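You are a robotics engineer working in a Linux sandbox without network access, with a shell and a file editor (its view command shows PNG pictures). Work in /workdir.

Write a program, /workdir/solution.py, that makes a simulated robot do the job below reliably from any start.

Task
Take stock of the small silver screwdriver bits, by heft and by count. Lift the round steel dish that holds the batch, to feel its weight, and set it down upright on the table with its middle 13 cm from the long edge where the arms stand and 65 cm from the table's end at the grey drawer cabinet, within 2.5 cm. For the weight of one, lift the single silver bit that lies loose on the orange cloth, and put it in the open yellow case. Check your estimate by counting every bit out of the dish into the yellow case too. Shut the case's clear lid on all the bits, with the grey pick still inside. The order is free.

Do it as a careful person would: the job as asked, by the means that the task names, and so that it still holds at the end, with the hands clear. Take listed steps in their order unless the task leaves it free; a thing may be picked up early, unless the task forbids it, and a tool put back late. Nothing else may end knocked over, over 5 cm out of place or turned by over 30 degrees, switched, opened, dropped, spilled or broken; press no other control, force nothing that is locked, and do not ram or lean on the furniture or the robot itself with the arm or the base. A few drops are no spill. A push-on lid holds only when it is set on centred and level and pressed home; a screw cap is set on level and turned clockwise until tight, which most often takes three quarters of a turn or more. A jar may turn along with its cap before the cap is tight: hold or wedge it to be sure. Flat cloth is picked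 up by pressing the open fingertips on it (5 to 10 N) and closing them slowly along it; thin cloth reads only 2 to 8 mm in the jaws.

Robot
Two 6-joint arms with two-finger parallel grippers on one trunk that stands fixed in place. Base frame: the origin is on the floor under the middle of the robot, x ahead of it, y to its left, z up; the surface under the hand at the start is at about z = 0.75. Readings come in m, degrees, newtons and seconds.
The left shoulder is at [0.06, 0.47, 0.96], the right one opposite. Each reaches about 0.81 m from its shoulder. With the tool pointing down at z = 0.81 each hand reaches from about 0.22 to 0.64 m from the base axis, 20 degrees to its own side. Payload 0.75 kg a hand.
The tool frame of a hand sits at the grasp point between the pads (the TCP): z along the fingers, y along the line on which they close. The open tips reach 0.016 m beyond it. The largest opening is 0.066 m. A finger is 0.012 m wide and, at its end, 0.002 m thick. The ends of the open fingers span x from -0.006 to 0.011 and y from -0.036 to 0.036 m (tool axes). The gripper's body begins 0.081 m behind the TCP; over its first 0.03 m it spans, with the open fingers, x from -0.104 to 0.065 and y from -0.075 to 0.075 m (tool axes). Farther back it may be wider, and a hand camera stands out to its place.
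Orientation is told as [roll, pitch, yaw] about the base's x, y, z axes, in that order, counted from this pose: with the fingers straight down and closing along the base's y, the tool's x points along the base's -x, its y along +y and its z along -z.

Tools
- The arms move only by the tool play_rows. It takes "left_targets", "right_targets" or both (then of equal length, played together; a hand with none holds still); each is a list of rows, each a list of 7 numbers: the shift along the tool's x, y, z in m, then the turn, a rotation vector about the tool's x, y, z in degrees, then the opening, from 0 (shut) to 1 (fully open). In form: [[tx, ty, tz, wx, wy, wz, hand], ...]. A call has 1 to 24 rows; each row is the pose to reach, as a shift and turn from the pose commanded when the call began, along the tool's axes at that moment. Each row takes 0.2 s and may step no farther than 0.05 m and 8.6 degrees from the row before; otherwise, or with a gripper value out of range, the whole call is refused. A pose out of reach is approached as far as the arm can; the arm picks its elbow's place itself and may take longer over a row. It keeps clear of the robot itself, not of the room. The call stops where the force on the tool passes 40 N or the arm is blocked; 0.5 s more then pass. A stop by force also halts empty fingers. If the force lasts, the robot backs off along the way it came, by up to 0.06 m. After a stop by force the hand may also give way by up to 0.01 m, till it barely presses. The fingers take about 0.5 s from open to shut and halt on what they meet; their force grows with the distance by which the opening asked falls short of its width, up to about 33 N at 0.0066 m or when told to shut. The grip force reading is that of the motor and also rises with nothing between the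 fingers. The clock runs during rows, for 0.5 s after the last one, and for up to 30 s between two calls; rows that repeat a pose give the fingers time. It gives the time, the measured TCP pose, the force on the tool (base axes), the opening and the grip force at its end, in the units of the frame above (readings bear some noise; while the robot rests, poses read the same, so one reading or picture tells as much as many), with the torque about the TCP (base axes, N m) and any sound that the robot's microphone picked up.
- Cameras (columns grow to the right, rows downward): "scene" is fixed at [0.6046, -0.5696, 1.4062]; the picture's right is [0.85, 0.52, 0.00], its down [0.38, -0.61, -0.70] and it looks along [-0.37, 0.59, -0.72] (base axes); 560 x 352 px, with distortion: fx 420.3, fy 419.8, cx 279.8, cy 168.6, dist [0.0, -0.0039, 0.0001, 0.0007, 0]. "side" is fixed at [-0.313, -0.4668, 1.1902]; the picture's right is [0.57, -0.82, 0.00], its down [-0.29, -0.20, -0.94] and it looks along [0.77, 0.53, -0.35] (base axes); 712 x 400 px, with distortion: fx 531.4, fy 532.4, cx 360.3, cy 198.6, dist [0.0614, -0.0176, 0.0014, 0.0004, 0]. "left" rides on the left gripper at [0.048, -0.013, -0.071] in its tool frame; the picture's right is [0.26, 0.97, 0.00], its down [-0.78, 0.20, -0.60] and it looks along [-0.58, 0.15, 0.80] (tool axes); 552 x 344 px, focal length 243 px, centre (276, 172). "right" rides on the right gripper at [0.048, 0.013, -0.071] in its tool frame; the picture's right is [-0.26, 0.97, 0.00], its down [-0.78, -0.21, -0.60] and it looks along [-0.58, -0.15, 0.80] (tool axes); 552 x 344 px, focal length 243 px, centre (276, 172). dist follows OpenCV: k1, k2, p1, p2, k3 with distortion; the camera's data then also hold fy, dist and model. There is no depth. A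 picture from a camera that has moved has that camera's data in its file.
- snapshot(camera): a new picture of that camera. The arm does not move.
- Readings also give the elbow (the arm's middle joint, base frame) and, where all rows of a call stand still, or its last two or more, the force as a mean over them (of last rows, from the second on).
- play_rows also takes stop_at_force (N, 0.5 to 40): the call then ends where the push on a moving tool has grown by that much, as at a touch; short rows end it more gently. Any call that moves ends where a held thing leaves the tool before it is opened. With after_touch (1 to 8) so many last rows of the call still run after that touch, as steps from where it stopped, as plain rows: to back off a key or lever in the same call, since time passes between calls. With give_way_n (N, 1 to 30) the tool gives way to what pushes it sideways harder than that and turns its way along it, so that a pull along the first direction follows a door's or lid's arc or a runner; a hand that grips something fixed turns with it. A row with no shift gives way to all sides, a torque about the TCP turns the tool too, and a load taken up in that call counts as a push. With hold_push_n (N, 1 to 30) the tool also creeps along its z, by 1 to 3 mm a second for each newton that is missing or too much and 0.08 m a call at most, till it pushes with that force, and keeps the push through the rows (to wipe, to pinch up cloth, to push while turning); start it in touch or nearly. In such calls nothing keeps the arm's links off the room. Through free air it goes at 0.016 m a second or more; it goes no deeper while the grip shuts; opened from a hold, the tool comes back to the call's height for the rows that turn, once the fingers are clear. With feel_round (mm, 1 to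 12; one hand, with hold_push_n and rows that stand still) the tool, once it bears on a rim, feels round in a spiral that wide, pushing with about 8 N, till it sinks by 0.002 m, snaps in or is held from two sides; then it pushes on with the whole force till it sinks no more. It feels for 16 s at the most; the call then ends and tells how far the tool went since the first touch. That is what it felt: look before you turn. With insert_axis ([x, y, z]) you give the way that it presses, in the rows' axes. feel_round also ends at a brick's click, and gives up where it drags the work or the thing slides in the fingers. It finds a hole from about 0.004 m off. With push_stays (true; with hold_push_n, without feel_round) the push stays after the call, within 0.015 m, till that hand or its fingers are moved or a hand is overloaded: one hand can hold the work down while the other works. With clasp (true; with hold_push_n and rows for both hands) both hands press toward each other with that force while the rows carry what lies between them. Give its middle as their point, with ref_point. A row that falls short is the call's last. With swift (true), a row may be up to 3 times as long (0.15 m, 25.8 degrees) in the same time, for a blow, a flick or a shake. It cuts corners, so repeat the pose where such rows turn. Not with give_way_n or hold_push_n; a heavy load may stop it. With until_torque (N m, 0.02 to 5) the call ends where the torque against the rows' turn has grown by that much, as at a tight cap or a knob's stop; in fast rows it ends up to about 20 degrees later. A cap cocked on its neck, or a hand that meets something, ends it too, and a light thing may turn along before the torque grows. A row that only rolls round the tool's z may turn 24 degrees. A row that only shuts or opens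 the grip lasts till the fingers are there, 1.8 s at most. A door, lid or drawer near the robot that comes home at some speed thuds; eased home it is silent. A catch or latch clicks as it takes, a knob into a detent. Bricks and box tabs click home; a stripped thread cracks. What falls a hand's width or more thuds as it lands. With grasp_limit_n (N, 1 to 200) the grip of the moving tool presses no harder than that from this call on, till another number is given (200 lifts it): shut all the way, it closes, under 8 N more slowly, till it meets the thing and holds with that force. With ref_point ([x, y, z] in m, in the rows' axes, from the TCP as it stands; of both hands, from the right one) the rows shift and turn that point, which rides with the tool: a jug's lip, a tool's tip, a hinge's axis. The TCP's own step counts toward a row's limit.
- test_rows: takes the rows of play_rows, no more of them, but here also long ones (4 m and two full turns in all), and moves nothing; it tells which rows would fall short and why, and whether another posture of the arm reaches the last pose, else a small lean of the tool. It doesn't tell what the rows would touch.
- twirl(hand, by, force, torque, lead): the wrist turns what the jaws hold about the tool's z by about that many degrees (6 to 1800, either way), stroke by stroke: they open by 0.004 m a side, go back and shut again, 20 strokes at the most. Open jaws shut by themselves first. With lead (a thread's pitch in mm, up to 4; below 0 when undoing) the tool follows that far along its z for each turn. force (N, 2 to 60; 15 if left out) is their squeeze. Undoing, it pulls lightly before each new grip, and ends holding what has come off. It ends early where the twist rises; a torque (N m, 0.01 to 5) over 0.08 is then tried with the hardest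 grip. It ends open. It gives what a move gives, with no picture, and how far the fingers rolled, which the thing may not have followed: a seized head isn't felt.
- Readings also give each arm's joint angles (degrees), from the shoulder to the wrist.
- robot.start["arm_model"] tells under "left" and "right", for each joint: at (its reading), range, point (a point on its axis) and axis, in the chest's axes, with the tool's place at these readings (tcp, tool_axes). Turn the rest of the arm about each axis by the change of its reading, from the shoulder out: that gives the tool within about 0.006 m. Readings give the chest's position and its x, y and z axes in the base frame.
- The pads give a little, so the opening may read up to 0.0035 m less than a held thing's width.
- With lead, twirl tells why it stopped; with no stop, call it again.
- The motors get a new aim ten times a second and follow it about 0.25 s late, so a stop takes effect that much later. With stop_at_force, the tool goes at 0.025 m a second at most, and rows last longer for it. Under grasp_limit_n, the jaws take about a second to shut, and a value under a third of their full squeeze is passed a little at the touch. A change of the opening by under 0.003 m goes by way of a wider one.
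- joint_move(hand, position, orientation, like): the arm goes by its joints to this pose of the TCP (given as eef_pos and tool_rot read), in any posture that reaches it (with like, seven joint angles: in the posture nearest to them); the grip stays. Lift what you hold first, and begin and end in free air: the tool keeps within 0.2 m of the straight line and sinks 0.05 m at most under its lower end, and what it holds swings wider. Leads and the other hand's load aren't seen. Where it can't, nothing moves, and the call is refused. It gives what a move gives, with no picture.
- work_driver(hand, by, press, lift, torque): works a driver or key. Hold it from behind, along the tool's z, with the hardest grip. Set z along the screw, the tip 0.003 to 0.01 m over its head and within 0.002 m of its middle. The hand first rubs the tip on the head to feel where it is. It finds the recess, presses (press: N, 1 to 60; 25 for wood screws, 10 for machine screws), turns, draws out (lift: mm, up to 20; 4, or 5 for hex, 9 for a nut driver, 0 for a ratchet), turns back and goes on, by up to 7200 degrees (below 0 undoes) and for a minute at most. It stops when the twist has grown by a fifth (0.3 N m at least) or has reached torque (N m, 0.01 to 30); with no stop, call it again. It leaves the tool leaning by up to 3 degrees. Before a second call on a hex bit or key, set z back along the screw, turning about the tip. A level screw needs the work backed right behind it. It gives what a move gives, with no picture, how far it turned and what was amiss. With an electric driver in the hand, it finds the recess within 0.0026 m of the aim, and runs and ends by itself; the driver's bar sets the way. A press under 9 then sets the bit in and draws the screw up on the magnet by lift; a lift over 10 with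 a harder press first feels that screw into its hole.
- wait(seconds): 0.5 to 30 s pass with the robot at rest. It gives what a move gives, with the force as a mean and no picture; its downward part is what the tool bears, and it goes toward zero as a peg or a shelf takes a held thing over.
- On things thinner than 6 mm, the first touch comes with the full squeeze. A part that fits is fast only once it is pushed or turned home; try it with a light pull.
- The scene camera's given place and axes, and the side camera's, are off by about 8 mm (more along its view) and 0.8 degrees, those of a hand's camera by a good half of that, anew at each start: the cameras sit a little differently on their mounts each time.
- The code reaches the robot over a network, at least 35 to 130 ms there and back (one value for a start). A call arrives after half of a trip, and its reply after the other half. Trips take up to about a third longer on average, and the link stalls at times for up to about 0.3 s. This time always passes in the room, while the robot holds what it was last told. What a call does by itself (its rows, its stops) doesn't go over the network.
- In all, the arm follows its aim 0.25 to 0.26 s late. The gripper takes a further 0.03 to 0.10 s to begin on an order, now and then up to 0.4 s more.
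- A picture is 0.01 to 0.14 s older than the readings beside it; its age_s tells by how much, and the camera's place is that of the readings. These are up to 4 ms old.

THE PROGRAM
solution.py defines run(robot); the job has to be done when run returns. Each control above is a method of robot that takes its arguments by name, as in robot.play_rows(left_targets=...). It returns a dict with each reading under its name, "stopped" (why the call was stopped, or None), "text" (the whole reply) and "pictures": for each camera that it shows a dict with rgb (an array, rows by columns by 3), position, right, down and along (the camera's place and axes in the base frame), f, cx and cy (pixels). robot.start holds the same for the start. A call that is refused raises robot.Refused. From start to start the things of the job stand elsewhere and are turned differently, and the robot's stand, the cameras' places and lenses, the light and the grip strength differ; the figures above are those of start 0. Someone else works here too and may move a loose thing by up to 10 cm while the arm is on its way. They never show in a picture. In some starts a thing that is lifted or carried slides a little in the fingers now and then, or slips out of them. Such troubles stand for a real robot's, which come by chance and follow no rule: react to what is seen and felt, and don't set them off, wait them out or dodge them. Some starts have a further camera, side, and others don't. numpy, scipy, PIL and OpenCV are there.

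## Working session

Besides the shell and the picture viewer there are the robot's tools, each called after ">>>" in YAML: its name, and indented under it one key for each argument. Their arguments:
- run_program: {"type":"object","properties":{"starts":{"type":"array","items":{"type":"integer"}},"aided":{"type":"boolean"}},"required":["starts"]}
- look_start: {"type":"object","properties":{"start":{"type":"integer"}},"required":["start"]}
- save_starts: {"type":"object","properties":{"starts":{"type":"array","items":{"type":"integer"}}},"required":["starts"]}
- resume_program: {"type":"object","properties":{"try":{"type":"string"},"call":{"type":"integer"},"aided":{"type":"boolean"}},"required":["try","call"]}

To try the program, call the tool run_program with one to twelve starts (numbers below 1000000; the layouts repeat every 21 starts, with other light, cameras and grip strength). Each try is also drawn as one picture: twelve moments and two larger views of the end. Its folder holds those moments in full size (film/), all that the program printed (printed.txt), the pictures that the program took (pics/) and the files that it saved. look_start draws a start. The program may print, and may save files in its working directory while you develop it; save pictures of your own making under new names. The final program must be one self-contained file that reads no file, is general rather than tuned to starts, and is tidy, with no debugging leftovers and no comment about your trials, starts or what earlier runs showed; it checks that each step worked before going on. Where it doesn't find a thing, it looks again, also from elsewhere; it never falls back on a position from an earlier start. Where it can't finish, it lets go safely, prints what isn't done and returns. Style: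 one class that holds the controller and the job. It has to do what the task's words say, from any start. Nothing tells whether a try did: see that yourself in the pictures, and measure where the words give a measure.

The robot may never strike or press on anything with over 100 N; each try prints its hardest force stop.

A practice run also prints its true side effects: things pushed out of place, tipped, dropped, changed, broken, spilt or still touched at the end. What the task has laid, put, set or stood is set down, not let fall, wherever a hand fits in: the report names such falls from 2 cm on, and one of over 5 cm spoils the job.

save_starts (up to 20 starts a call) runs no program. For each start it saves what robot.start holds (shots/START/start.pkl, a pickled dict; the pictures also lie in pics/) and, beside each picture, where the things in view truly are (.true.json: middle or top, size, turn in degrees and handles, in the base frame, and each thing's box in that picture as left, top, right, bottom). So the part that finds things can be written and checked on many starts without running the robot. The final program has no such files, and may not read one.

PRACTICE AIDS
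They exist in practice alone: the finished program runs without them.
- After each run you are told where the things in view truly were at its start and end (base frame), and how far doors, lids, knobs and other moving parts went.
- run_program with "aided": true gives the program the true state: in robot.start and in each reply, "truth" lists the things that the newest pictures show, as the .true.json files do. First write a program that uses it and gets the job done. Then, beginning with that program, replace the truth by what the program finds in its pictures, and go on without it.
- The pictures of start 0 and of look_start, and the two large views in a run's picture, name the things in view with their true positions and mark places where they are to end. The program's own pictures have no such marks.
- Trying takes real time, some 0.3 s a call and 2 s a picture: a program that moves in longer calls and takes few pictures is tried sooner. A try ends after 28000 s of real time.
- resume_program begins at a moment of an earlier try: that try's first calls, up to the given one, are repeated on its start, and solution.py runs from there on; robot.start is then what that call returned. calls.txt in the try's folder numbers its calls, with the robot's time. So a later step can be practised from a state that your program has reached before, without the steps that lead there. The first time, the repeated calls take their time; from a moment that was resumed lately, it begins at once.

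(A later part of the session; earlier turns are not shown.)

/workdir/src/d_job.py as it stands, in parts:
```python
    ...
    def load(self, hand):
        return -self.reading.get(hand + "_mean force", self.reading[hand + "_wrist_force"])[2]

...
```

>>> run_program:
  starts: [87,89,90,91,92,93,94,95,96,97,98,99]

```text
start 87: the program ran to its end; ended at 349 s after 204 calls; force stops 0; side effects: none; picture: runs/032_start87/film.png
truly, at the start (base frame, m): steel parts dish middle [0.38, -0.25, 0.771], turned -90.0 degrees; orange work table top [0.69, 0.372, 0.75], turned -90.0 degrees; driver bit middle [0.316, -0.03, 0.752], turned -90.0 degrees; yellow bit case middle [0.399, -0.06, 0.756], turned -90.0 degrees; driver bit middle [0.396, -0.235, 0.766], turned -90.0 degrees; driver bit middle [0.366, -0.265, 0.766], turned -90.0 degrees; bit case lid middle [0.465, -0.06, 0.786], turned to 125.3 degrees (shut 0.0, open 180.0); blue parts tray middle [0.62, -0.27, 0.759], turned -87.0 degrees; plastic opening pick middle [0.393, -0.019, 0.755], turned -90.0 degrees; dusting brush middle [0.644, -0.47, 0.754], turned -6.0 degrees; spare hard drive middle [0.78, -0.27, 0.753], turned -82.0 degrees
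truly, at the end (base frame, m): steel parts dish middle [0.372, 0.103, 0.771], turned -100.0 degrees; orange work table top [0.69, 0.372, 0.75], turned -90.0 degrees; driver bit middle [0.381, -0.087, 0.756], turned 176.0 degrees; yellow bit case middle [0.395, -0.061, 0.756], turned -92.0 degrees; driver bit middle [0.382, -0.111, 0.756], turned 178.0 degrees; driver bit middle [0.406, -0.115, 0.756], turned -177.0 degrees; bit case lid middle [0.396, -0.061, 0.766], turned to 0.1 degrees (shut 0.0, open 180.0); dryer heat switch middle [0.599, 0.487, 0.798], slid to -0.0 (shut 0.0, open 0.009); hair dryer middle [0.645, 0.531, 0.792], turned -99.0 degrees; dusting brush middle [0.644, -0.47, 0.754], turned -6.0 degrees; blue parts tray middle [0.62, -0.27, 0.759], turned -87.0 degrees
truly, parts that move: bit case lid turns from 0 (shut) to 180 (open) degrees: 125.3 at the start, 0.1 to 125.7 on the way, 0.1 at the end; dryer heat switch slides from 0 (shut) to 9 (open) mm: -0 at the start, -0 to -0 on the way, -0 at the end; socket box switch turns from -12 (shut) to 12 (open) degrees: 12 at the start, 12 to 12 on the way, 12 at the end
One bit weighs 0.0 N; the joints tell no finer than about 1 N.
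The dish with its batch weighs about 4.5 N.
By count the batch is 2 bits; 3 bits in all are seen in the case.

start 89: the program ran to its end; ended at 258 s after 158 calls; force stops 0; side effects: none; picture: runs/032_start89/film.png
truly, at the start (base frame, m): steel parts dish middle [0.33, -0.15, 0.771], turned -90.0 degrees; orange work table top [0.64, 0.472, 0.75], turned -90.0 degrees; driver bit middle [0.266, 0.07, 0.752], turned -90.0 degrees; yellow bit case middle [0.349, 0.04, 0.756], turned -90.0 degrees; driver bit middle [0.346, -0.135, 0.766], turned -90.0 degrees; driver bit middle [0.316, -0.165, 0.766], turned -90.0 degrees; bit case lid middle [0.415, 0.04, 0.786], turned to 125.3 degrees (shut 0.0, open 180.0); plastic opening pick middle [0.343, 0.081, 0.755], turned -90.0 degrees; blue parts tray middle [0.57, -0.17, 0.759], turned -87.0 degrees; hair dryer cord middle [0.576, 0.208, 0.756]; dusting brush middle [0.594, -0.369, 0.754], turned -6.0 degrees
truly, at the end (base frame, m): steel parts dish middle [0.329, 0.199, 0.771], turned -82.0 degrees; orange work table top [0.64, 0.472, 0.75], turned -90.0 degrees; driver bit middle [0.337, 0.014, 0.756], turned 0.0 degrees; yellow bit case middle [0.348, 0.039, 0.756], turned -89.0 degrees; driver bit middle [0.338, -0.01, 0.756], turned -8.0 degrees; driver bit middle [0.367, -0.014, 0.756], turned 1.0 degrees; bit case lid middle [0.349, 0.039, 0.766], turned to 0.0 degrees (shut 0.0, open 180.0); dryer heat switch middle [0.549, 0.587, 0.798], slid to -0.0 (shut 0.0, open 0.009); dryer power switch middle [0.576, 0.583, 0.808], slid to -0.0 (shut 0.0, open 0.009); dusting brush middle [0.594, -0.369, 0.754], turned -6.0 degrees; plastic opening pick middle [0.341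, 0.081, 0.755], turned -89.0 degrees; hair dryer cord middle [0.576, 0.208, 0.756]; hair dryer middle [0.595, 0.631, 0.792], turned -99.0 degrees
truly, parts that move: bit case lid turns from 0 (shut) to 180 (open) degrees: 125.3 at the start, 0 to 125.5 on the way, 0 at the end; dryer heat switch slides from 0 (shut) to 9 (open) mm: -0 at the start, -0 to -0 on the way, -0 at the end; dryer power switch slides from 0 (shut) to 9 (open) mm: -0 at the start, -0 to -0 on the way, -0 at the end; socket box switch turns from -12 (shut) to 12 (open) degrees: 12 at the start, 12 to 12 on the way, 12 at the end
One bit weighs 0.0 N; the joints tell no finer than about 1 N.
The dish with its batch weighs about 3.7 N.
By count the batch is 2 bits; 3 bits in all are seen in the case.

start 90: the program ran to its end; ended at 278 s after 171 calls; force stops 0; side effects: none; picture: runs/032_start90/film.png
truly, at the start (base frame, m): steel parts dish middle [0.33, -0.15, 0.771], turned -90.0 degrees; driver bit middle [0.266, 0.07, 0.752], turned -90.0 degrees; yellow bit case middle [0.349, 0.04, 0.756], turned -90.0 degrees; driver bit middle [0.346, -0.135, 0.766], turned -90.0 degrees; driver bit middle [0.316, -0.165, 0.766], turned -90.0 degrees; bit case lid middle [0.415, 0.04, 0.786], turned to 125.3 degrees (shut 0.0, open 180.0); plastic opening pick middle [0.343, 0.081, 0.755], turned -90.0 degrees; hair dryer cord middle [0.576, 0.208, 0.756]; blue parts tray middle [0.57, -0.17, 0.759], turned -87.0 degrees
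truly, at the end (base frame, m): steel parts dish middle [0.327, 0.2, 0.771], turned -85.0 degrees; driver bit middle [0.337, 0.014, 0.756], turned 0.0 degrees; yellow bit case middle [0.348, 0.039, 0.756], turned -90.0 degrees; driver bit middle [0.365, -0.013, 0.756], turned 1.0 degrees; driver bit middle [0.34, -0.008, 0.756], turned 0.0 degrees; bit case lid middle [0.349, 0.039, 0.766], turned to 0.0 degrees (shut 0.0, open 180.0); dusting brush middle [0.594, -0.369, 0.754], turned -6.0 degrees; plastic opening pick middle [0.342, 0.082, 0.755], turned -90.0 degrees; hair dryer cord middle [0.576, 0.208, 0.756]; hair dryer middle [0.595, 0.631, 0.792], turned -99.0 degrees
truly, parts that move: bit case lid turns from 0 (shut) to 180 (open) degrees: 125.3 at the start, 0 to 125.6 on the way, 0 at the end; dryer heat switch slides from 0 (shut) to 9 (open) mm: -0 at the start, -0 to -0 on the way, -0 at the end; dryer power switch slides from 0 (shut) to 9 (open) mm: -0 at the start, -0 to -0 on the way, -0 at the end; socket box switch turns from -12 (shut) to 12 (open) degrees: 12 at the start, 12 to 12 on the way, 12 at the end
One bit weighs 0.1 N; the joints tell no finer than about 1 N.
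The dish with its batch weighs about 3.2 N.
By count the batch is 2 bits; 3 bits in all are seen in the case.

start 91: the program ran to its end; ended at 260 s after 155 calls; force stops 0; side effects: none; picture: runs/032_start91/film.png
truly, at the start (base frame, m): steel parts dish middle [0.33, -0.15, 0.771], turned -90.0 degrees; orange work table top [0.64, 0.472, 0.75], turned -90.0 degrees; driver bit middle [0.266, 0.07, 0.752], turned -90.0 degrees; yellow bit case middle [0.349, 0.04, 0.756], turned -90.0 degrees; driver bit middle [0.346, -0.135, 0.766], turned -90.0 degrees; driver bit middle [0.316, -0.165, 0.766], turned -90.0 degrees; bit case lid middle [0.415, 0.04, 0.786], turned to 125.3 degrees (shut 0.0, open 180.0); plastic opening pick middle [0.343, 0.081, 0.755], turned -90.0 degrees; hair dryer cord middle [0.576, 0.208, 0.756]; blue parts tray middle [0.57, -0.17, 0.759], turned -87.0 degrees; dusting brush middle [0.594, -0.369, 0.754], turned -6.0 degrees; spare hard drive middle [0.73, -0.17, 0.753], turned -82.0 degrees; spare memory module middle [0.73, -0.29, 0.752], turned -102.0 degrees
truly, at the end (base frame, m): steel parts dish middle [0.322, 0.2, 0.771], turned -85.0 degrees; driver bit middle [0.341, 0.015, 0.756], turned 4.0 degrees; yellow bit case middle [0.346, 0.041, 0.756], turned -88.0 degrees; driver bit middle [0.337, -0.009, 0.756], turned -1.0 degrees; driver bit middle [0.365, -0.012, 0.756], turned 2.0 degrees; bit case lid middle [0.347, 0.041, 0.766], turned to 0.0 degrees (shut 0.0, open 180.0); dusting brush middle [0.594, -0.369, 0.754], turned -6.0 degrees; plastic opening pick middle [0.339, 0.083, 0.755], turned -88.0 degrees; hair dryer middle [0.595, 0.631, 0.792], turned -99.0 degrees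; hair dryer cord middle [0.576, 0.208, 0.756]
truly, parts that move: bit case lid turns from 0 (shut) to 180 (open) degrees: 125.3 at the start, 0 to 125.6 on the way, 0 at the end; dryer heat switch slides from 0 (shut) to 9 (open) mm: -0 at the start, -0 to -0 on the way, -0 at the end; socket box switch turns from -12 (shut) to 12 (open) degrees: 12 at the start, 12 to 12 on the way, 12 at the end
One bit weighs 0.0 N; the joints tell no finer than about 1 N.
The dish with its batch weighs about 2.9 N.
By count the batch is 2 bits; 3 bits in all are seen in the case.

start 92: the program ran to its end; ended at 256 s after 157 calls; force stops 0; side effects: none; picture: runs/032_start92/film.png
truly, at the start (base frame, m): steel parts dish middle [0.33, -0.1, 0.771], turned -90.0 degrees; driver bit middle [0.266, 0.12, 0.752], turned -90.0 degrees; yellow bit case middle [0.349, 0.09, 0.756], turned -90.0 degrees; driver bit middle [0.346, -0.085, 0.766], turned -90.0 degrees; driver bit middle [0.316, -0.115, 0.766], turned -90.0 degrees; bit case lid middle [0.415, 0.09, 0.786], turned to 125.3 degrees (shut 0.0, open 180.0); plastic opening pick middle [0.343, 0.131, 0.755], turned -90.0 degrees; hair dryer cord middle [0.576, 0.258, 0.756]; blue parts tray middle [0.57, -0.12, 0.759], turned -87.0 degrees
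truly, at the end (base frame, m): steel parts dish middle [0.323, 0.251, 0.771], turned -81.0 degrees; driver bit middle [0.337, 0.064, 0.756], turned 0.0 degrees; yellow bit case middle [0.348, 0.09, 0.756], turned -90.0 degrees; driver bit middle [0.338, 0.041, 0.756], turned 2.0 degrees; driver bit middle [0.364, 0.038, 0.756], turned 3.0 degrees; bit case lid middle [0.349, 0.09, 0.766], turned to 0.1 degrees (shut 0.0, open 180.0); plastic opening pick middle [0.342, 0.132, 0.755], turned -90.0 degrees; hair dryer cord middle [0.576, 0.258, 0.756]; dusting brush middle [0.594, -0.319, 0.754], turned -6.0 degrees
truly, parts that move: bit case lid turns from 0 (shut) to 180 (open) degrees: 125.3 at the start, 0.1 to 125.7 on the way, 0.1 at the end; dryer heat switch slides from 0 (shut) to 9 (open) mm: -0 at the start, -0 to -0 on the way, -0 at the end; socket box switch turns from -12 (shut) to 12 (open) degrees: 12 at the start, 12 to 12 on the way, 12 at the end
One bit weighs 0.0 N; the joints tell no finer than about 1 N.
The dish with its batch weighs about 3.7 N.
By count the batch is 2 bits; 3 bits in all are seen in the case.

start 93: the program ran to its end; ended at 256 s after 155 calls; force stops 0; side effects: none; picture: runs/032_start93/film.png
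truly, at the start (base frame, m): steel parts dish middle [0.33, -0.15, 0.771], turned -90.0 degrees; driver bit middle [0.266, 0.07, 0.752], turned -90.0 degrees; yellow bit case middle [0.349, 0.04, 0.756], turned -90.0 degrees; driver bit middle [0.346, -0.135, 0.766], turned -90.0 degrees; driver bit middle [0.316, -0.165, 0.766], turned -90.0 degrees; bit case lid middle [0.415, 0.04, 0.786], turned to 125.3 degrees (shut 0.0, open 180.0); plastic opening pick middle [0.343, 0.081, 0.755], turned -90.0 degrees; hair dryer cord middle [0.576, 0.208, 0.756]; blue parts tray middle [0.57, -0.17, 0.759], turned -87.0 degrees; dusting brush middle [0.594, -0.369, 0.754], turned -6.0 degrees
truly, at the end (base frame, m): steel parts dish middle [0.321, 0.198, 0.771], turned -91.0 degrees; orange work table top [0.64, 0.473, 0.75], turned -90.0 degrees; driver bit middle [0.337, 0.022, 0.756], turned 1.0 degrees; yellow bit case middle [0.347, 0.048, 0.756], turned -90.0 degrees; driver bit middle [0.334, 0.0, 0.756], turned -2.0 degrees; driver bit middle [0.364, -0.005, 0.756], turned 0.0 degrees; bit case lid middle [0.348, 0.048, 0.766], turned to 0.1 degrees (shut 0.0, open 180.0); dryer heat switch middle [0.549, 0.587, 0.798], slid to -0.0 (shut 0.0, open 0.009); dryer power switch middle [0.576, 0.583, 0.808], slid to -0.0 (shut 0.0, open 0.009); dusting brush middle [0.594, -0.369, 0.754], turned -6.0 degrees; plastic opening pick middle [0.341, 0.089, 0.755], turned -89.0 degrees; hair dryer cord middle [0.576, 0.208, 0.756]; hair dryer middle [0.595, 0.631, 0.792], turned -99.0 degrees
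truly, parts that move: bit case lid turns from 0 (shut) to 180 (open) degrees: 125.3 at the start, 0.1 to 126 on the way, 0.1 at the end; dryer heat switch slides from 0 (shut) to 9 (open) mm: -0 at the start, -0 to -0 on the way, -0 at the end; dryer power switch slides from 0 (shut) to 9 (open) mm: -0 at the start, -0 to -0 on the way, -0 at the end; socket box switch turns from -12 (shut) to 12 (open) degrees: 12 at the start, 12 to 12 on the way, 12 at the end
One bit weighs 0.1 N; the joints tell no finer than about 1 N.
The dish with its batch weighs about 1.9 N.
By count the batch is 2 bits; 3 bits in all are seen in the case.

start 94: the program ran to its end; ended at 251 s after 154 calls; force stops 0; side effects: none; picture: runs/032_start94/film.png
truly, at the start (base frame, m): steel parts dish middle [0.33, -0.1, 0.771], turned -90.0 degrees; driver bit middle [0.266, 0.12, 0.752], turned -90.0 degrees; yellow bit case middle [0.349, 0.09, 0.756], turned -90.0 degrees; driver bit middle [0.346, -0.085, 0.766], turned -90.0 degrees; driver bit middle [0.316, -0.115, 0.766], turned -90.0 degrees; bit case lid middle [0.415, 0.09, 0.786], turned to 125.3 degrees (shut 0.0, open 180.0); plastic opening pick middle [0.343, 0.131, 0.755], turned -90.0 degrees; hair dryer cord middle [0.576, 0.258, 0.756]; blue parts tray middle [0.57, -0.12, 0.759], turned -87.0 degrees; slim disc drive middle [0.73, 0.444, 0.777], turned -94.0 degrees; dusting brush middle [0.594, -0.319, 0.754], turned -6.0 degrees
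truly, at the end (base frame, m): steel parts dish middle [0.328, 0.252, 0.771], turned -82.0 degrees; driver bit middle [0.339, 0.063, 0.756], turned 0.0 degrees; yellow bit case middle [0.349, 0.091, 0.756], turned -90.0 degrees; driver bit middle [0.339, 0.043, 0.756], turned 1.0 degrees; driver bit middle [0.369, 0.039, 0.756], turned 0.0 degrees; bit case lid middle [0.35, 0.091, 0.766], turned to 0.1 degrees (shut 0.0, open 180.0); plastic opening pick middle [0.343, 0.132, 0.755], turned -90.0 degrees; hair dryer cord middle [0.576, 0.258, 0.756]; dusting brush middle [0.594, -0.319, 0.754], turned -6.0 degrees
truly, parts that move: bit case lid turns from 0 (shut) to 180 (open) degrees: 125.3 at the start, 0.1 to 125.5 on the way, 0.1 at the end; dryer heat switch slides from 0 (shut) to 9 (open) mm: -0 at the start, -0 to -0 on the way, -0 at the end; dryer power switch slides from 0 (shut) to 9 (open) mm: -0 at the start, -0 to -0 on the way, -0 at the end; socket box switch turns from -12 (shut) to 12 (open) degrees: 12 at the start, 12 to 12 on the way, 12 at the end
One bit weighs 0.2 N; the joints tell no finer than about 1 N.
The dish with its batch weighs about 3.2 N.
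By count the batch is 2 bits; 3 bits in all are seen in the case.

start 95: the program ran to its end; ended at 410 s after 240 calls; force stops 0; side effects: none; picture: runs/032_start95/film.png
truly, at the start (base frame, m): steel parts dish middle [0.33, -0.1, 0.771], turned -90.0 degrees; orange work table top [0.64, 0.523, 0.75], turned -90.0 degrees; driver bit middle [0.266, 0.12, 0.752], turned -90.0 degrees; yellow bit case middle [0.349, 0.09, 0.756], turned -90.0 degrees; driver bit middle [0.346, -0.085, 0.766], turned -90.0 degrees; driver bit middle [0.316, -0.115, 0.766], turned -90.0 degrees; bit case lid middle [0.415, 0.09, 0.786], turned to 125.3 degrees (shut 0.0, open 180.0); plastic opening pick middle [0.343, 0.131, 0.755], turned -90.0 degrees; hair dryer cord middle [0.576, 0.258, 0.756]; blue parts tray middle [0.57, -0.12, 0.759], turned -87.0 degrees
truly, at the end (base frame, m): steel parts dish middle [0.325, 0.248, 0.771], turned -90.0 degrees; orange work table top [0.64, 0.523, 0.75], turned -90.0 degrees; driver bit middle [0.34, 0.069, 0.756], turned -2.0 degrees; yellow bit case middle [0.348, 0.09, 0.756], turned -90.0 degrees; driver bit middle [0.336, 0.042, 0.756], turned 178.0 degrees; driver bit middle [0.34, 0.062, 0.756], turned -13.0 degrees; bit case lid middle [0.349, 0.09, 0.766], turned to 0.1 degrees (shut 0.0, open 180.0); plastic opening pick middle [0.342, 0.132, 0.755], turned -90.0 degrees; dryer heat switch middle [0.549, 0.637, 0.798], slid to -0.0 (shut 0.0, open 0.009); dusting brush middle [0.594, -0.319, 0.754], turned -6.0 degrees; hair dryer cord middle [0.576, 0.258, 0.756]
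truly, parts that move: bit case lid turns from 0 (shut) to 180 (open) degrees: 125.3 at the start, 0.1 to 125.4 on the way, 0.1 at the end; dryer heat switch slides from 0 (shut) to 9 (open) mm: -0 at the start, -0 to -0 on the way, -0 at the end; dryer power switch slides from 0 (shut) to 9 (open) mm: -0 at the start, -0 to -0 on the way, -0 at the end; socket box switch turns from -12 (shut) to 12 (open) degrees: 12 at the start, 12 to 12 on the way, 12 at the end
One bit weighs 0.1 N; the joints tell no finer than about 1 N.
The dish with its batch weighs about 3.4 N.
By count the batch is 2 bits; 3 bits in all are seen in the case.

start 96: the program ran to its end; ended at 352 s after 213 calls; force stops 0; side effects: none; picture: runs/032_start96/film.png
truly, at the start (base frame, m): steel parts dish middle [0.33, -0.15, 0.771], turned -90.0 degrees; driver bit middle [0.266, 0.07, 0.752], turned -90.0 degrees; yellow bit case middle [0.349, 0.04, 0.756], turned -90.0 degrees; driver bit middle [0.346, -0.135, 0.766], turned -90.0 degrees; driver bit middle [0.316, -0.165, 0.766], turned -90.0 degrees; bit case lid middle [0.415, 0.04, 0.786], turned to 125.3 degrees (shut 0.0, open 180.0); plastic opening pick middle [0.343, 0.081, 0.755], turned -90.0 degrees; hair dryer cord middle [0.576, 0.208, 0.756]; blue parts tray middle [0.57, -0.17, 0.759], turned -87.0 degrees
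truly, at the end (base frame, m): steel parts dish middle [0.329, 0.2, 0.771], turned -84.0 degrees; driver bit middle [0.34, 0.01, 0.756], turned 1.0 degrees; yellow bit case middle [0.349, 0.038, 0.756], turned -89.0 degrees; driver bit middle [0.324, 0.08, 0.756], turned 106.0 degrees; driver bit middle [0.338, -0.012, 0.756], turned 0.0 degrees; bit case lid middle [0.35, 0.038, 0.766], turned to 0.0 degrees (shut 0.0, open 180.0); dusting brush middle [0.594, -0.369, 0.754], turned -6.0 degrees; hair dryer middle [0.595, 0.631, 0.792], turned -99.0 degrees; plastic opening pick middle [0.343, 0.08, 0.755], turned -89.0 degrees; hair dryer cord middle [0.576, 0.208, 0.756]
truly, parts that move: bit case lid turns from 0 (shut) to 180 (open) degrees: 125.3 at the start, 0 to 125.3 on the way, 0 at the end; dryer heat switch slides from 0 (shut) to 9 (open) mm: -0 at the start, -0 to -0 on the way, -0 at the end; dryer power switch slides from 0 (shut) to 9 (open) mm: -0 at the start, -0 to -0 on the way, -0 at the end; socket box switch turns from -12 (shut) to 12 (open) degrees: 12 at the start, 12 to 12 on the way, 12 at the end
One bit weighs 0.0 N; the joints tell no finer than about 1 N.
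The dish with its batch weighs about 3.4 N.
By count the batch is 2 bits; 3 bits in all are seen in the case.

start 97: the program ran to its end; ended at 326 s after 187 calls; force stops 0; side effects: none; picture: runs/032_start97/film.png
truly, at the start (base frame, m): steel parts dish middle [0.38, -0.15, 0.771], turned -90.0 degrees; orange work table top [0.69, 0.473, 0.75], turned -90.0 degrees; driver bit middle [0.316, 0.07, 0.752], turned -90.0 degrees; yellow bit case middle [0.399, 0.04, 0.756], turned -90.0 degrees; driver bit middle [0.396, -0.135, 0.766], turned -90.0 degrees; driver bit middle [0.366, -0.165, 0.766], turned -90.0 degrees; bit case lid middle [0.465, 0.04, 0.786], turned to 125.3 degrees (shut 0.0, open 180.0); plastic opening pick middle [0.393, 0.081, 0.755], turned -90.0 degrees; blue parts tray middle [0.62, -0.17, 0.759], turned -87.0 degrees; hair dryer cord middle [0.626, 0.208, 0.756]
truly, at the end (base frame, m): steel parts dish middle [0.372, 0.205, 0.771], turned -82.0 degrees; orange work table top [0.69, 0.473, 0.75], turned -90.0 degrees; driver bit middle [0.382, 0.013, 0.756], turned 2.0 degrees; yellow bit case middle [0.393, 0.04, 0.756], turned -88.0 degrees; driver bit middle [0.381, -0.008, 0.756], turned 1.0 degrees; driver bit middle [0.411, -0.012, 0.756], turned -1.0 degrees; bit case lid middle [0.394, 0.04, 0.766], turned to 0.0 degrees (shut 0.0, open 180.0); plastic opening pick middle [0.386, 0.08, 0.755], turned -88.0 degrees; dusting brush middle [0.644, -0.369, 0.754], turned -6.0 degrees
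truly, parts that move: bit case lid turns from 0 (shut) to 180 (open) degrees: 125.3 at the start, 0 to 126.1 on the way, 0 at the end; socket box switch turns from -12 (shut) to 12 (open) degrees: 12 at the start, 12 to 12 on the way, 12 at the end
One bit weighs 1.0 N; the joints tell no finer than about 1 N.
The dish with its batch weighs about 0.2 N.
By count the batch is 2 bits; 3 bits in all are seen in the case.

start 98: the program ran to its end; ended at 314 s after 197 calls; force stops 0; side effects: none; picture: runs/032_start98/film.png
truly, at the start (base frame, m): steel parts dish middle [0.33, -0.25, 0.771], turned -90.0 degrees; driver bit middle [0.266, -0.03, 0.752], turned -90.0 degrees; yellow bit case middle [0.349, -0.06, 0.756], turned -90.0 degrees; driver bit middle [0.346, -0.235, 0.766], turned -90.0 degrees; driver bit middle [0.316, -0.265, 0.766], turned -90.0 degrees; bit case lid middle [0.415, -0.06, 0.786], turned to 125.3 degrees (shut 0.0, open 180.0); plastic opening pick middle [0.343, -0.019, 0.755], turned -90.0 degrees; blue parts tray middle [0.57, -0.27, 0.759], turned -87.0 degrees; dusting brush middle [0.594, -0.469, 0.754], turned -6.0 degrees; hair dryer cord middle [0.576, 0.108, 0.756]; spare hard drive middle [0.73, -0.27, 0.753], turned -82.0 degrees; spare memory module middle [0.73, -0.39, 0.752], turned -102.0 degrees
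truly, at the end (base frame, m): steel parts dish middle [0.323, 0.102, 0.771], turned -99.0 degrees; orange work table top [0.64, 0.373, 0.75], turned -90.0 degrees; driver bit middle [0.338, -0.095, 0.756], turned -180.0 degrees; yellow bit case middle [0.348, -0.064, 0.756], turned -90.0 degrees; driver bit middle [0.362, -0.118, 0.756], turned -180.0 degrees; driver bit middle [0.334, -0.116, 0.756], turned 180.0 degrees; bit case lid middle [0.349, -0.064, 0.766], turned to 0.0 degrees (shut 0.0, open 180.0); dryer heat switch middle [0.549, 0.487, 0.798], slid to -0.0 (shut 0.0, open 0.009); dryer power switch middle [0.576, 0.483, 0.808], slid to -0.0 (shut 0.0, open 0.009); blue parts tray middle [0.57, -0.27, 0.759], turned -87.0 degrees; dusting brush middle [0.594, -0.469, 0.754], turned -6.0 degrees; hair dryer middle [0.595, 0.531, 0.792], turned -99.0 degrees
truly, parts that move: bit case lid turns from 0 (shut) to 180 (open) degrees: 125.3 at the start, 0 to 125.6 on the way, 0 at the end; dryer heat switch slides from 0 (shut) to 9 (open) mm: -0 at the start, -0 to -0 on the way, -0 at the end; dryer power switch slides from 0 (shut) to 9 (open) mm: -0 at the start, -0 to -0 on the way, -0 at the end
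One bit weighs 0.0 N; the joints tell no finer than about 1 N.
The dish with its batch weighs about 2.6 N.
By count the batch is 2 bits; 3 bits in all are seen in the case.

start 99: the program ran to its end; ended at 257 s after 155 calls; force stops 0; side effects: none; picture: runs/032_start99/film.png
truly, at the start (base frame, m): steel parts dish middle [0.33, -0.1, 0.771], turned -90.0 degrees; driver bit middle [0.266, 0.12, 0.752], turned -90.0 degrees; yellow bit case middle [0.349, 0.09, 0.756], turned -90.0 degrees; driver bit middle [0.346, -0.085, 0.766], turned -90.0 degrees; driver bit middle [0.316, -0.115, 0.766], turned -90.0 degrees; bit case lid middle [0.415, 0.09, 0.786], turned to 125.3 degrees (shut 0.0, open 180.0); hair dryer cord middle [0.576, 0.258, 0.756]; plastic opening pick middle [0.343, 0.131, 0.755], turned -90.0 degrees; blue parts tray middle [0.57, -0.12, 0.759], turned -87.0 degrees; slim disc drive middle [0.731, 0.443, 0.777], turned -94.0 degrees; dryer heat switch middle [0.549, 0.637, 0.798], slid to -0.0 (shut 0.0, open 0.009); dusting brush middle [0.594, -0.319, 0.754], turned -6.0 degrees; tweezers middle [0.747, 0.516, 0.774], turned -177.0 degrees; tweezers leg middle [0.742, 0.522, 0.774], turned to -0.0 degrees (shut 0.0, open 5.0); hair dryer plug middle [0.825, 0.215, 0.799], turned -90.0 degrees; silver laptop lid middle [0.726, 0.551, 0.767], turned to -0.0 degrees (shut 0.0, open 130.0)
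truly, at the end (base frame, m): steel parts dish middle [0.324, 0.249, 0.771], turned -90.0 degrees; driver bit middle [0.337, 0.066, 0.756], turned -17.0 degrees; yellow bit case middle [0.348, 0.09, 0.756], turned -90.0 degrees; driver bit middle [0.365, 0.038, 0.756], turned 2.0 degrees; driver bit middle [0.335, 0.042, 0.756], turned 0.0 degrees; bit case lid middle [0.349, 0.09, 0.766], turned to 0.0 degrees (shut 0.0, open 180.0); plastic opening pick middle [0.342, 0.132, 0.755], turned -90.0 degrees; dusting brush middle [0.594, -0.319, 0.754], turned -6.0 degrees; hair dryer cord middle [0.576, 0.258, 0.756]
truly, parts that move: bit case lid turns from 0 (shut) to 180 (open) degrees: 125.3 at the start, 0 to 125.8 on the way, 0 at the end; dryer heat switch slides from 0 (shut) to 9 (open) mm: -0 at the start, -0 to -0 on the way, -0 at the end; tweezers leg turns from 0 (shut) to 5 (open) degrees: -0 at the start, -0 to -0 on the way, -0 at the end; silver laptop lid turns from 0 (shut) to 130 (open) degrees: -0 at the start, -0 to -0 on the way, -0 at the end; dryer power switch slides from 0 (shut) to 9 (open) mm: -0 at the start, -0 to -0 on the way, -0 at the end; socket box switch turns from -12 (shut) to 12 (open) degrees: 12 at the start, 12 to 12 on the way, 12 at the end
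One bit weighs 0.0 N; the joints tell no finer than about 1 N.
The dish with its batch weighs about 2.7 N.
By count the batch is 2 bits; 3 bits in all are seen in the case.
```

```bash
cd /workdir && cp solution.py cache/final_v2.py; for s in 87 95 96 97 98; do echo "== $s"; ls runs/032_start$s runs/032_start$s/film | tr '\n' ' '; echo; grep -v -E "play_rows$|snapshot$" runs/032_start$s/calls.txt | cut -c1-200 | head -5; ls runs/032_start$s/pics | wc -l; done
```

```text
== 87
runs/032_start87: calls.txt film film.png pics printed.txt solution.py  runs/032_start87/film: 00_0s.png 01_18s.png 02_47s.png 03_64s.png 04_89s.png 05_108s.png 06_137s.png 07_163s.png 08_207s.png 09_244s.png 10_305s.png 11_349s.png 
130
== 95
runs/032_start95: calls.txt film film.png pics printed.txt solution.py  runs/032_start95/film: 00_0s.png 01_30s.png 02_50s.png 03_75s.png 04_101s.png 05_124s.png 06_155s.png 07_185s.png 08_229s.png 09_289s.png 10_341s.png 11_410s.png 
172
== 96
runs/032_start96: calls.txt film film.png pics printed.txt solution.py  runs/032_start96/film: 00_0s.png 01_24s.png 02_51s.png 03_68s.png 04_88s.png 05_114s.png 06_136s.png 07_172s.png 08_205s.png 09_242s.png 10_310s.png 11_352s.png 
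144
== 97
runs/032_start97: calls.txt film film.png pics printed.txt solution.py  runs/032_start97/film: 00_0s.png 01_24s.png 02_46s.png 03_79s.png 04_96s.png 05_114s.png 06_137s.png 07_163s.png 08_194s.png 09_242s.png 10_286s.png 11_326s.png 
116
== 98
runs/032_start98: calls.txt film film.png pics printed.txt solution.py  runs/032_start98/film: 00_0s.png 01_17s.png 02_42s.png 03_59s.png 04_78s.png 05_97s.png 06_123s.png 07_151s.png 08_178s.png 09_214s.png 10_268s.png 11_314s.png 
124
```

View /workdir/runs/032_start97/film.png

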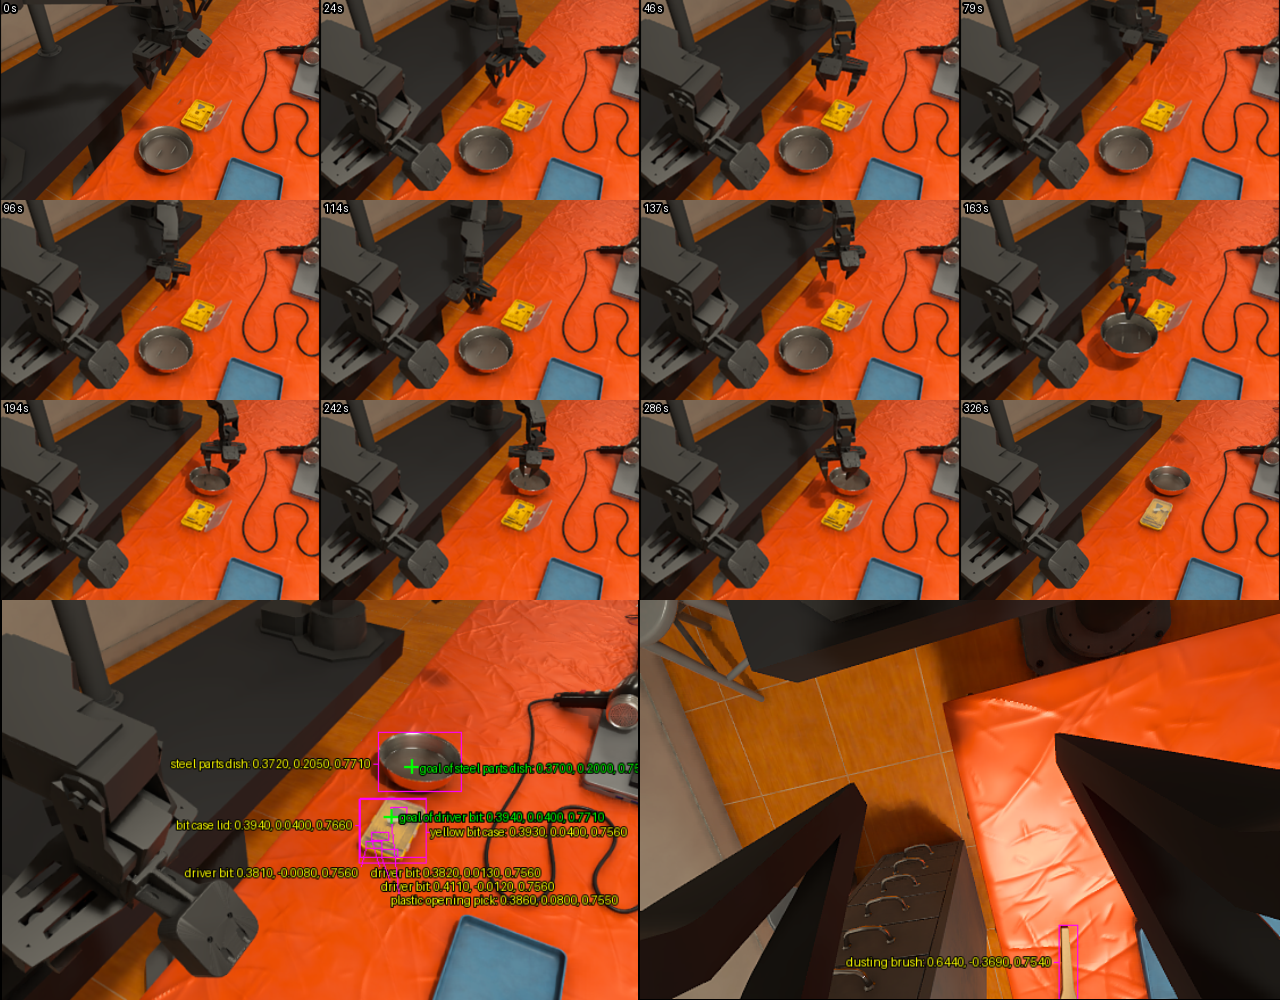

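```bash
cd /workdir && python3 - <<'EOF'
import cv2, numpy as np, glob
def yellow(im):
    h=cv2.cvtColor(im,cv2.COLOR_BGR2HSV); return (h[...,0]>19)&(h[...,0]<35)&(h[...,1]>150)&(h[...,2]>120)
top=[];bot=[]
for s in (87,98,95,96):
    fs=sorted(glob.glob(f'runs/032_start{s}/pics/*.png'))
    ims=[cv2.imread(f) for f in fs]
    k=[i for i,im in enumerate(ims) if yellow(im).sum()>7000][-1]
    m=yellow(ims[k]); ys,xs=np.nonzero(m); cy,cx=int(np.median(ys)),int(np.median(xs))
    p=cv2.copyMakeBorder(ims[k],200,200,200,200,cv2.BORDER_CONSTANT)[cy+80:cy+320,cx+40:cx+360].copy()
    cv2.putText(p,str(s),(5,20),0,0.7,(255,255,255),2); top.append(p)
    e=cv2.imread(sorted(glob.glob(f'runs/032_start{s}/film/*.png'))[-1]); h=cv2.cvtColor(e,cv2.COLOR_BGR2HSV)
    m=((h[...,0]>16)&(h[...,0]<35)&(h[...,1]>60)&(h[...,1]<170)&(h[...,2]>150)).astype(np.float32); b=cv2.blur(m,(41,41)); cy,cx=np.unravel_index(b.argmax(),b.shape)
    q=cv2.copyMakeBorder(e,100,100,100,100,cv2.BORDER_CONSTANT)[cy+55:cy+145,cx+40:cx+160]; bot.append(cv2.resize(q,(320,240),interpolation=cv2.INTER_CUBIC))
cv2.imwrite('view/end32.png',np.vstack([np.hstack(top),np.hstack(bot)]))
EOF
```

```text
(no output)
```

View /workdir/view/end32.png

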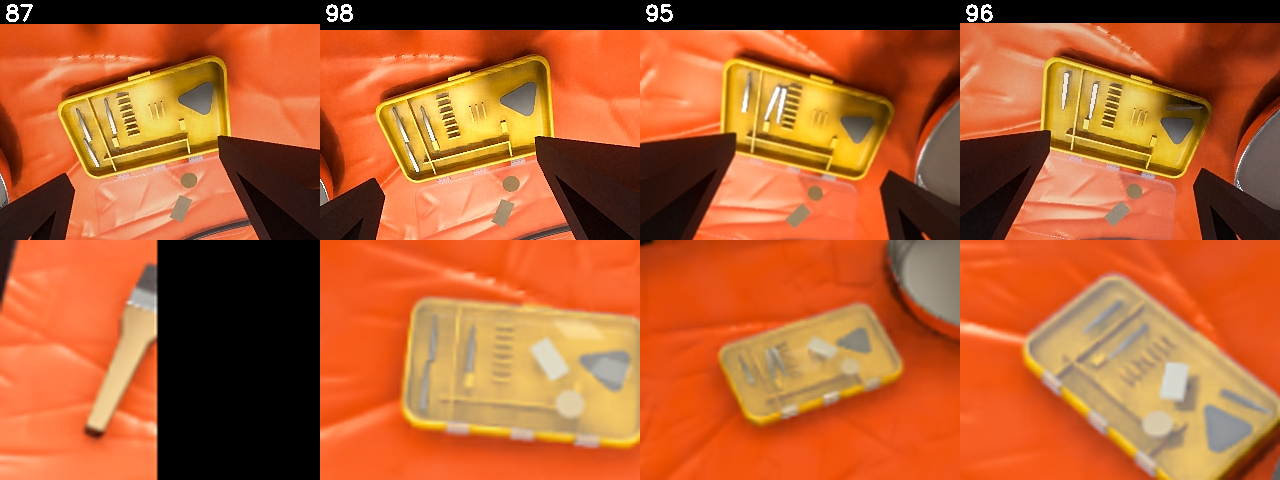

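```bash
cd /workdir && python3 - <<'EOF'
import cv2, numpy as np, glob, json, os
for s in (87,89,90,91,92,93,94,95,96,97,98,99):
    out=[]
    for f in sorted(glob.glob(f'runs/032_start{s}/pics/*.png')):
        n=os.path.basename(f)
        if 'scene' in n or 'side' in n or not os.path.exists(f[:-4]+'.json'): continue
        im=cv2.imread(f); d=json.load(open(f[:-4]+'.json'))
        shut=(im[290:340,230:330].max(2)<70).mean()>0.5
        if shut: out.append(n[:3])
    print(s,'pictures with shut fingers:',out)
EOF
head -c 400 runs/032_start96/pics/$(ls runs/032_start96/pics | grep json | sed -n 30p)
```

```text
87 pictures with shut fingers: ['051', '113', '145', '167']
89 pictures with shut fingers: ['052', '112', '144']
90 pictures with shut fingers: ['048', '109', '142']
91 pictures with shut fingers: ['048', '109', '142']
92 pictures with shut fingers: ['000', '049', '111', '144']
93 pictures with shut fingers: ['000', '007', '048', '109', '142']
94 pictures with shut fingers: ['047', '107', '140']
95 pictures with shut fingers: ['000', '047', '165']
96 pictures with shut fingers: ['000', '051', '159']
97 pictures with shut fingers: ['086', '146', '178']
98 pictures with shut fingers: ['046', '108', '142']
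99 pictures with shut fingers: ['047', '108', '141']
{"position": [0.2363, 0.2696, 0.9349], "right": [0.4674, 0.884, -0.009], "down": [0.7006, -0.3642, 0.6135], "along": [0.5391, -0.2931, -0.7896], "f": 243.2, "cx": 276.0, "cy": 172.0, "age_s": 0.12}
```

```bash
cd /workdir && python3 - <<'EOF'
import cv2, numpy as np, glob, os
rows=[]
for s,lo,hi,step in ((95,96,135,2),(96,98,135,2),(87,133,172,2),(97,28,75,2)):
    fs=[f for f in sorted(glob.glob(f'runs/032_start{s}/pics/*.png')) if lo<=int(os.path.basename(f)[:3])<=hi]
    idx=np.linspace(0,len(fs)-1,min(len(fs),10)).round().astype(int)
    t=[]
    for i in idx:
        im=cv2.resize(cv2.imread(fs[i]),(300,187),interpolation=cv2.INTER_AREA); cv2.putText(im,f'{s}:{os.path.basename(fs[i])[:3]}',(4,16),0,0.55,(255,255,255),2); t.append(im)
    t+=[np.zeros_like(t[0])]*(10-len(t))
    rows+= [np.hstack(t[:5]),np.hstack(t[5:])]
cv2.imwrite('view/seq32.png',np.vstack(rows))
EOF
```

```text
(no output)
```

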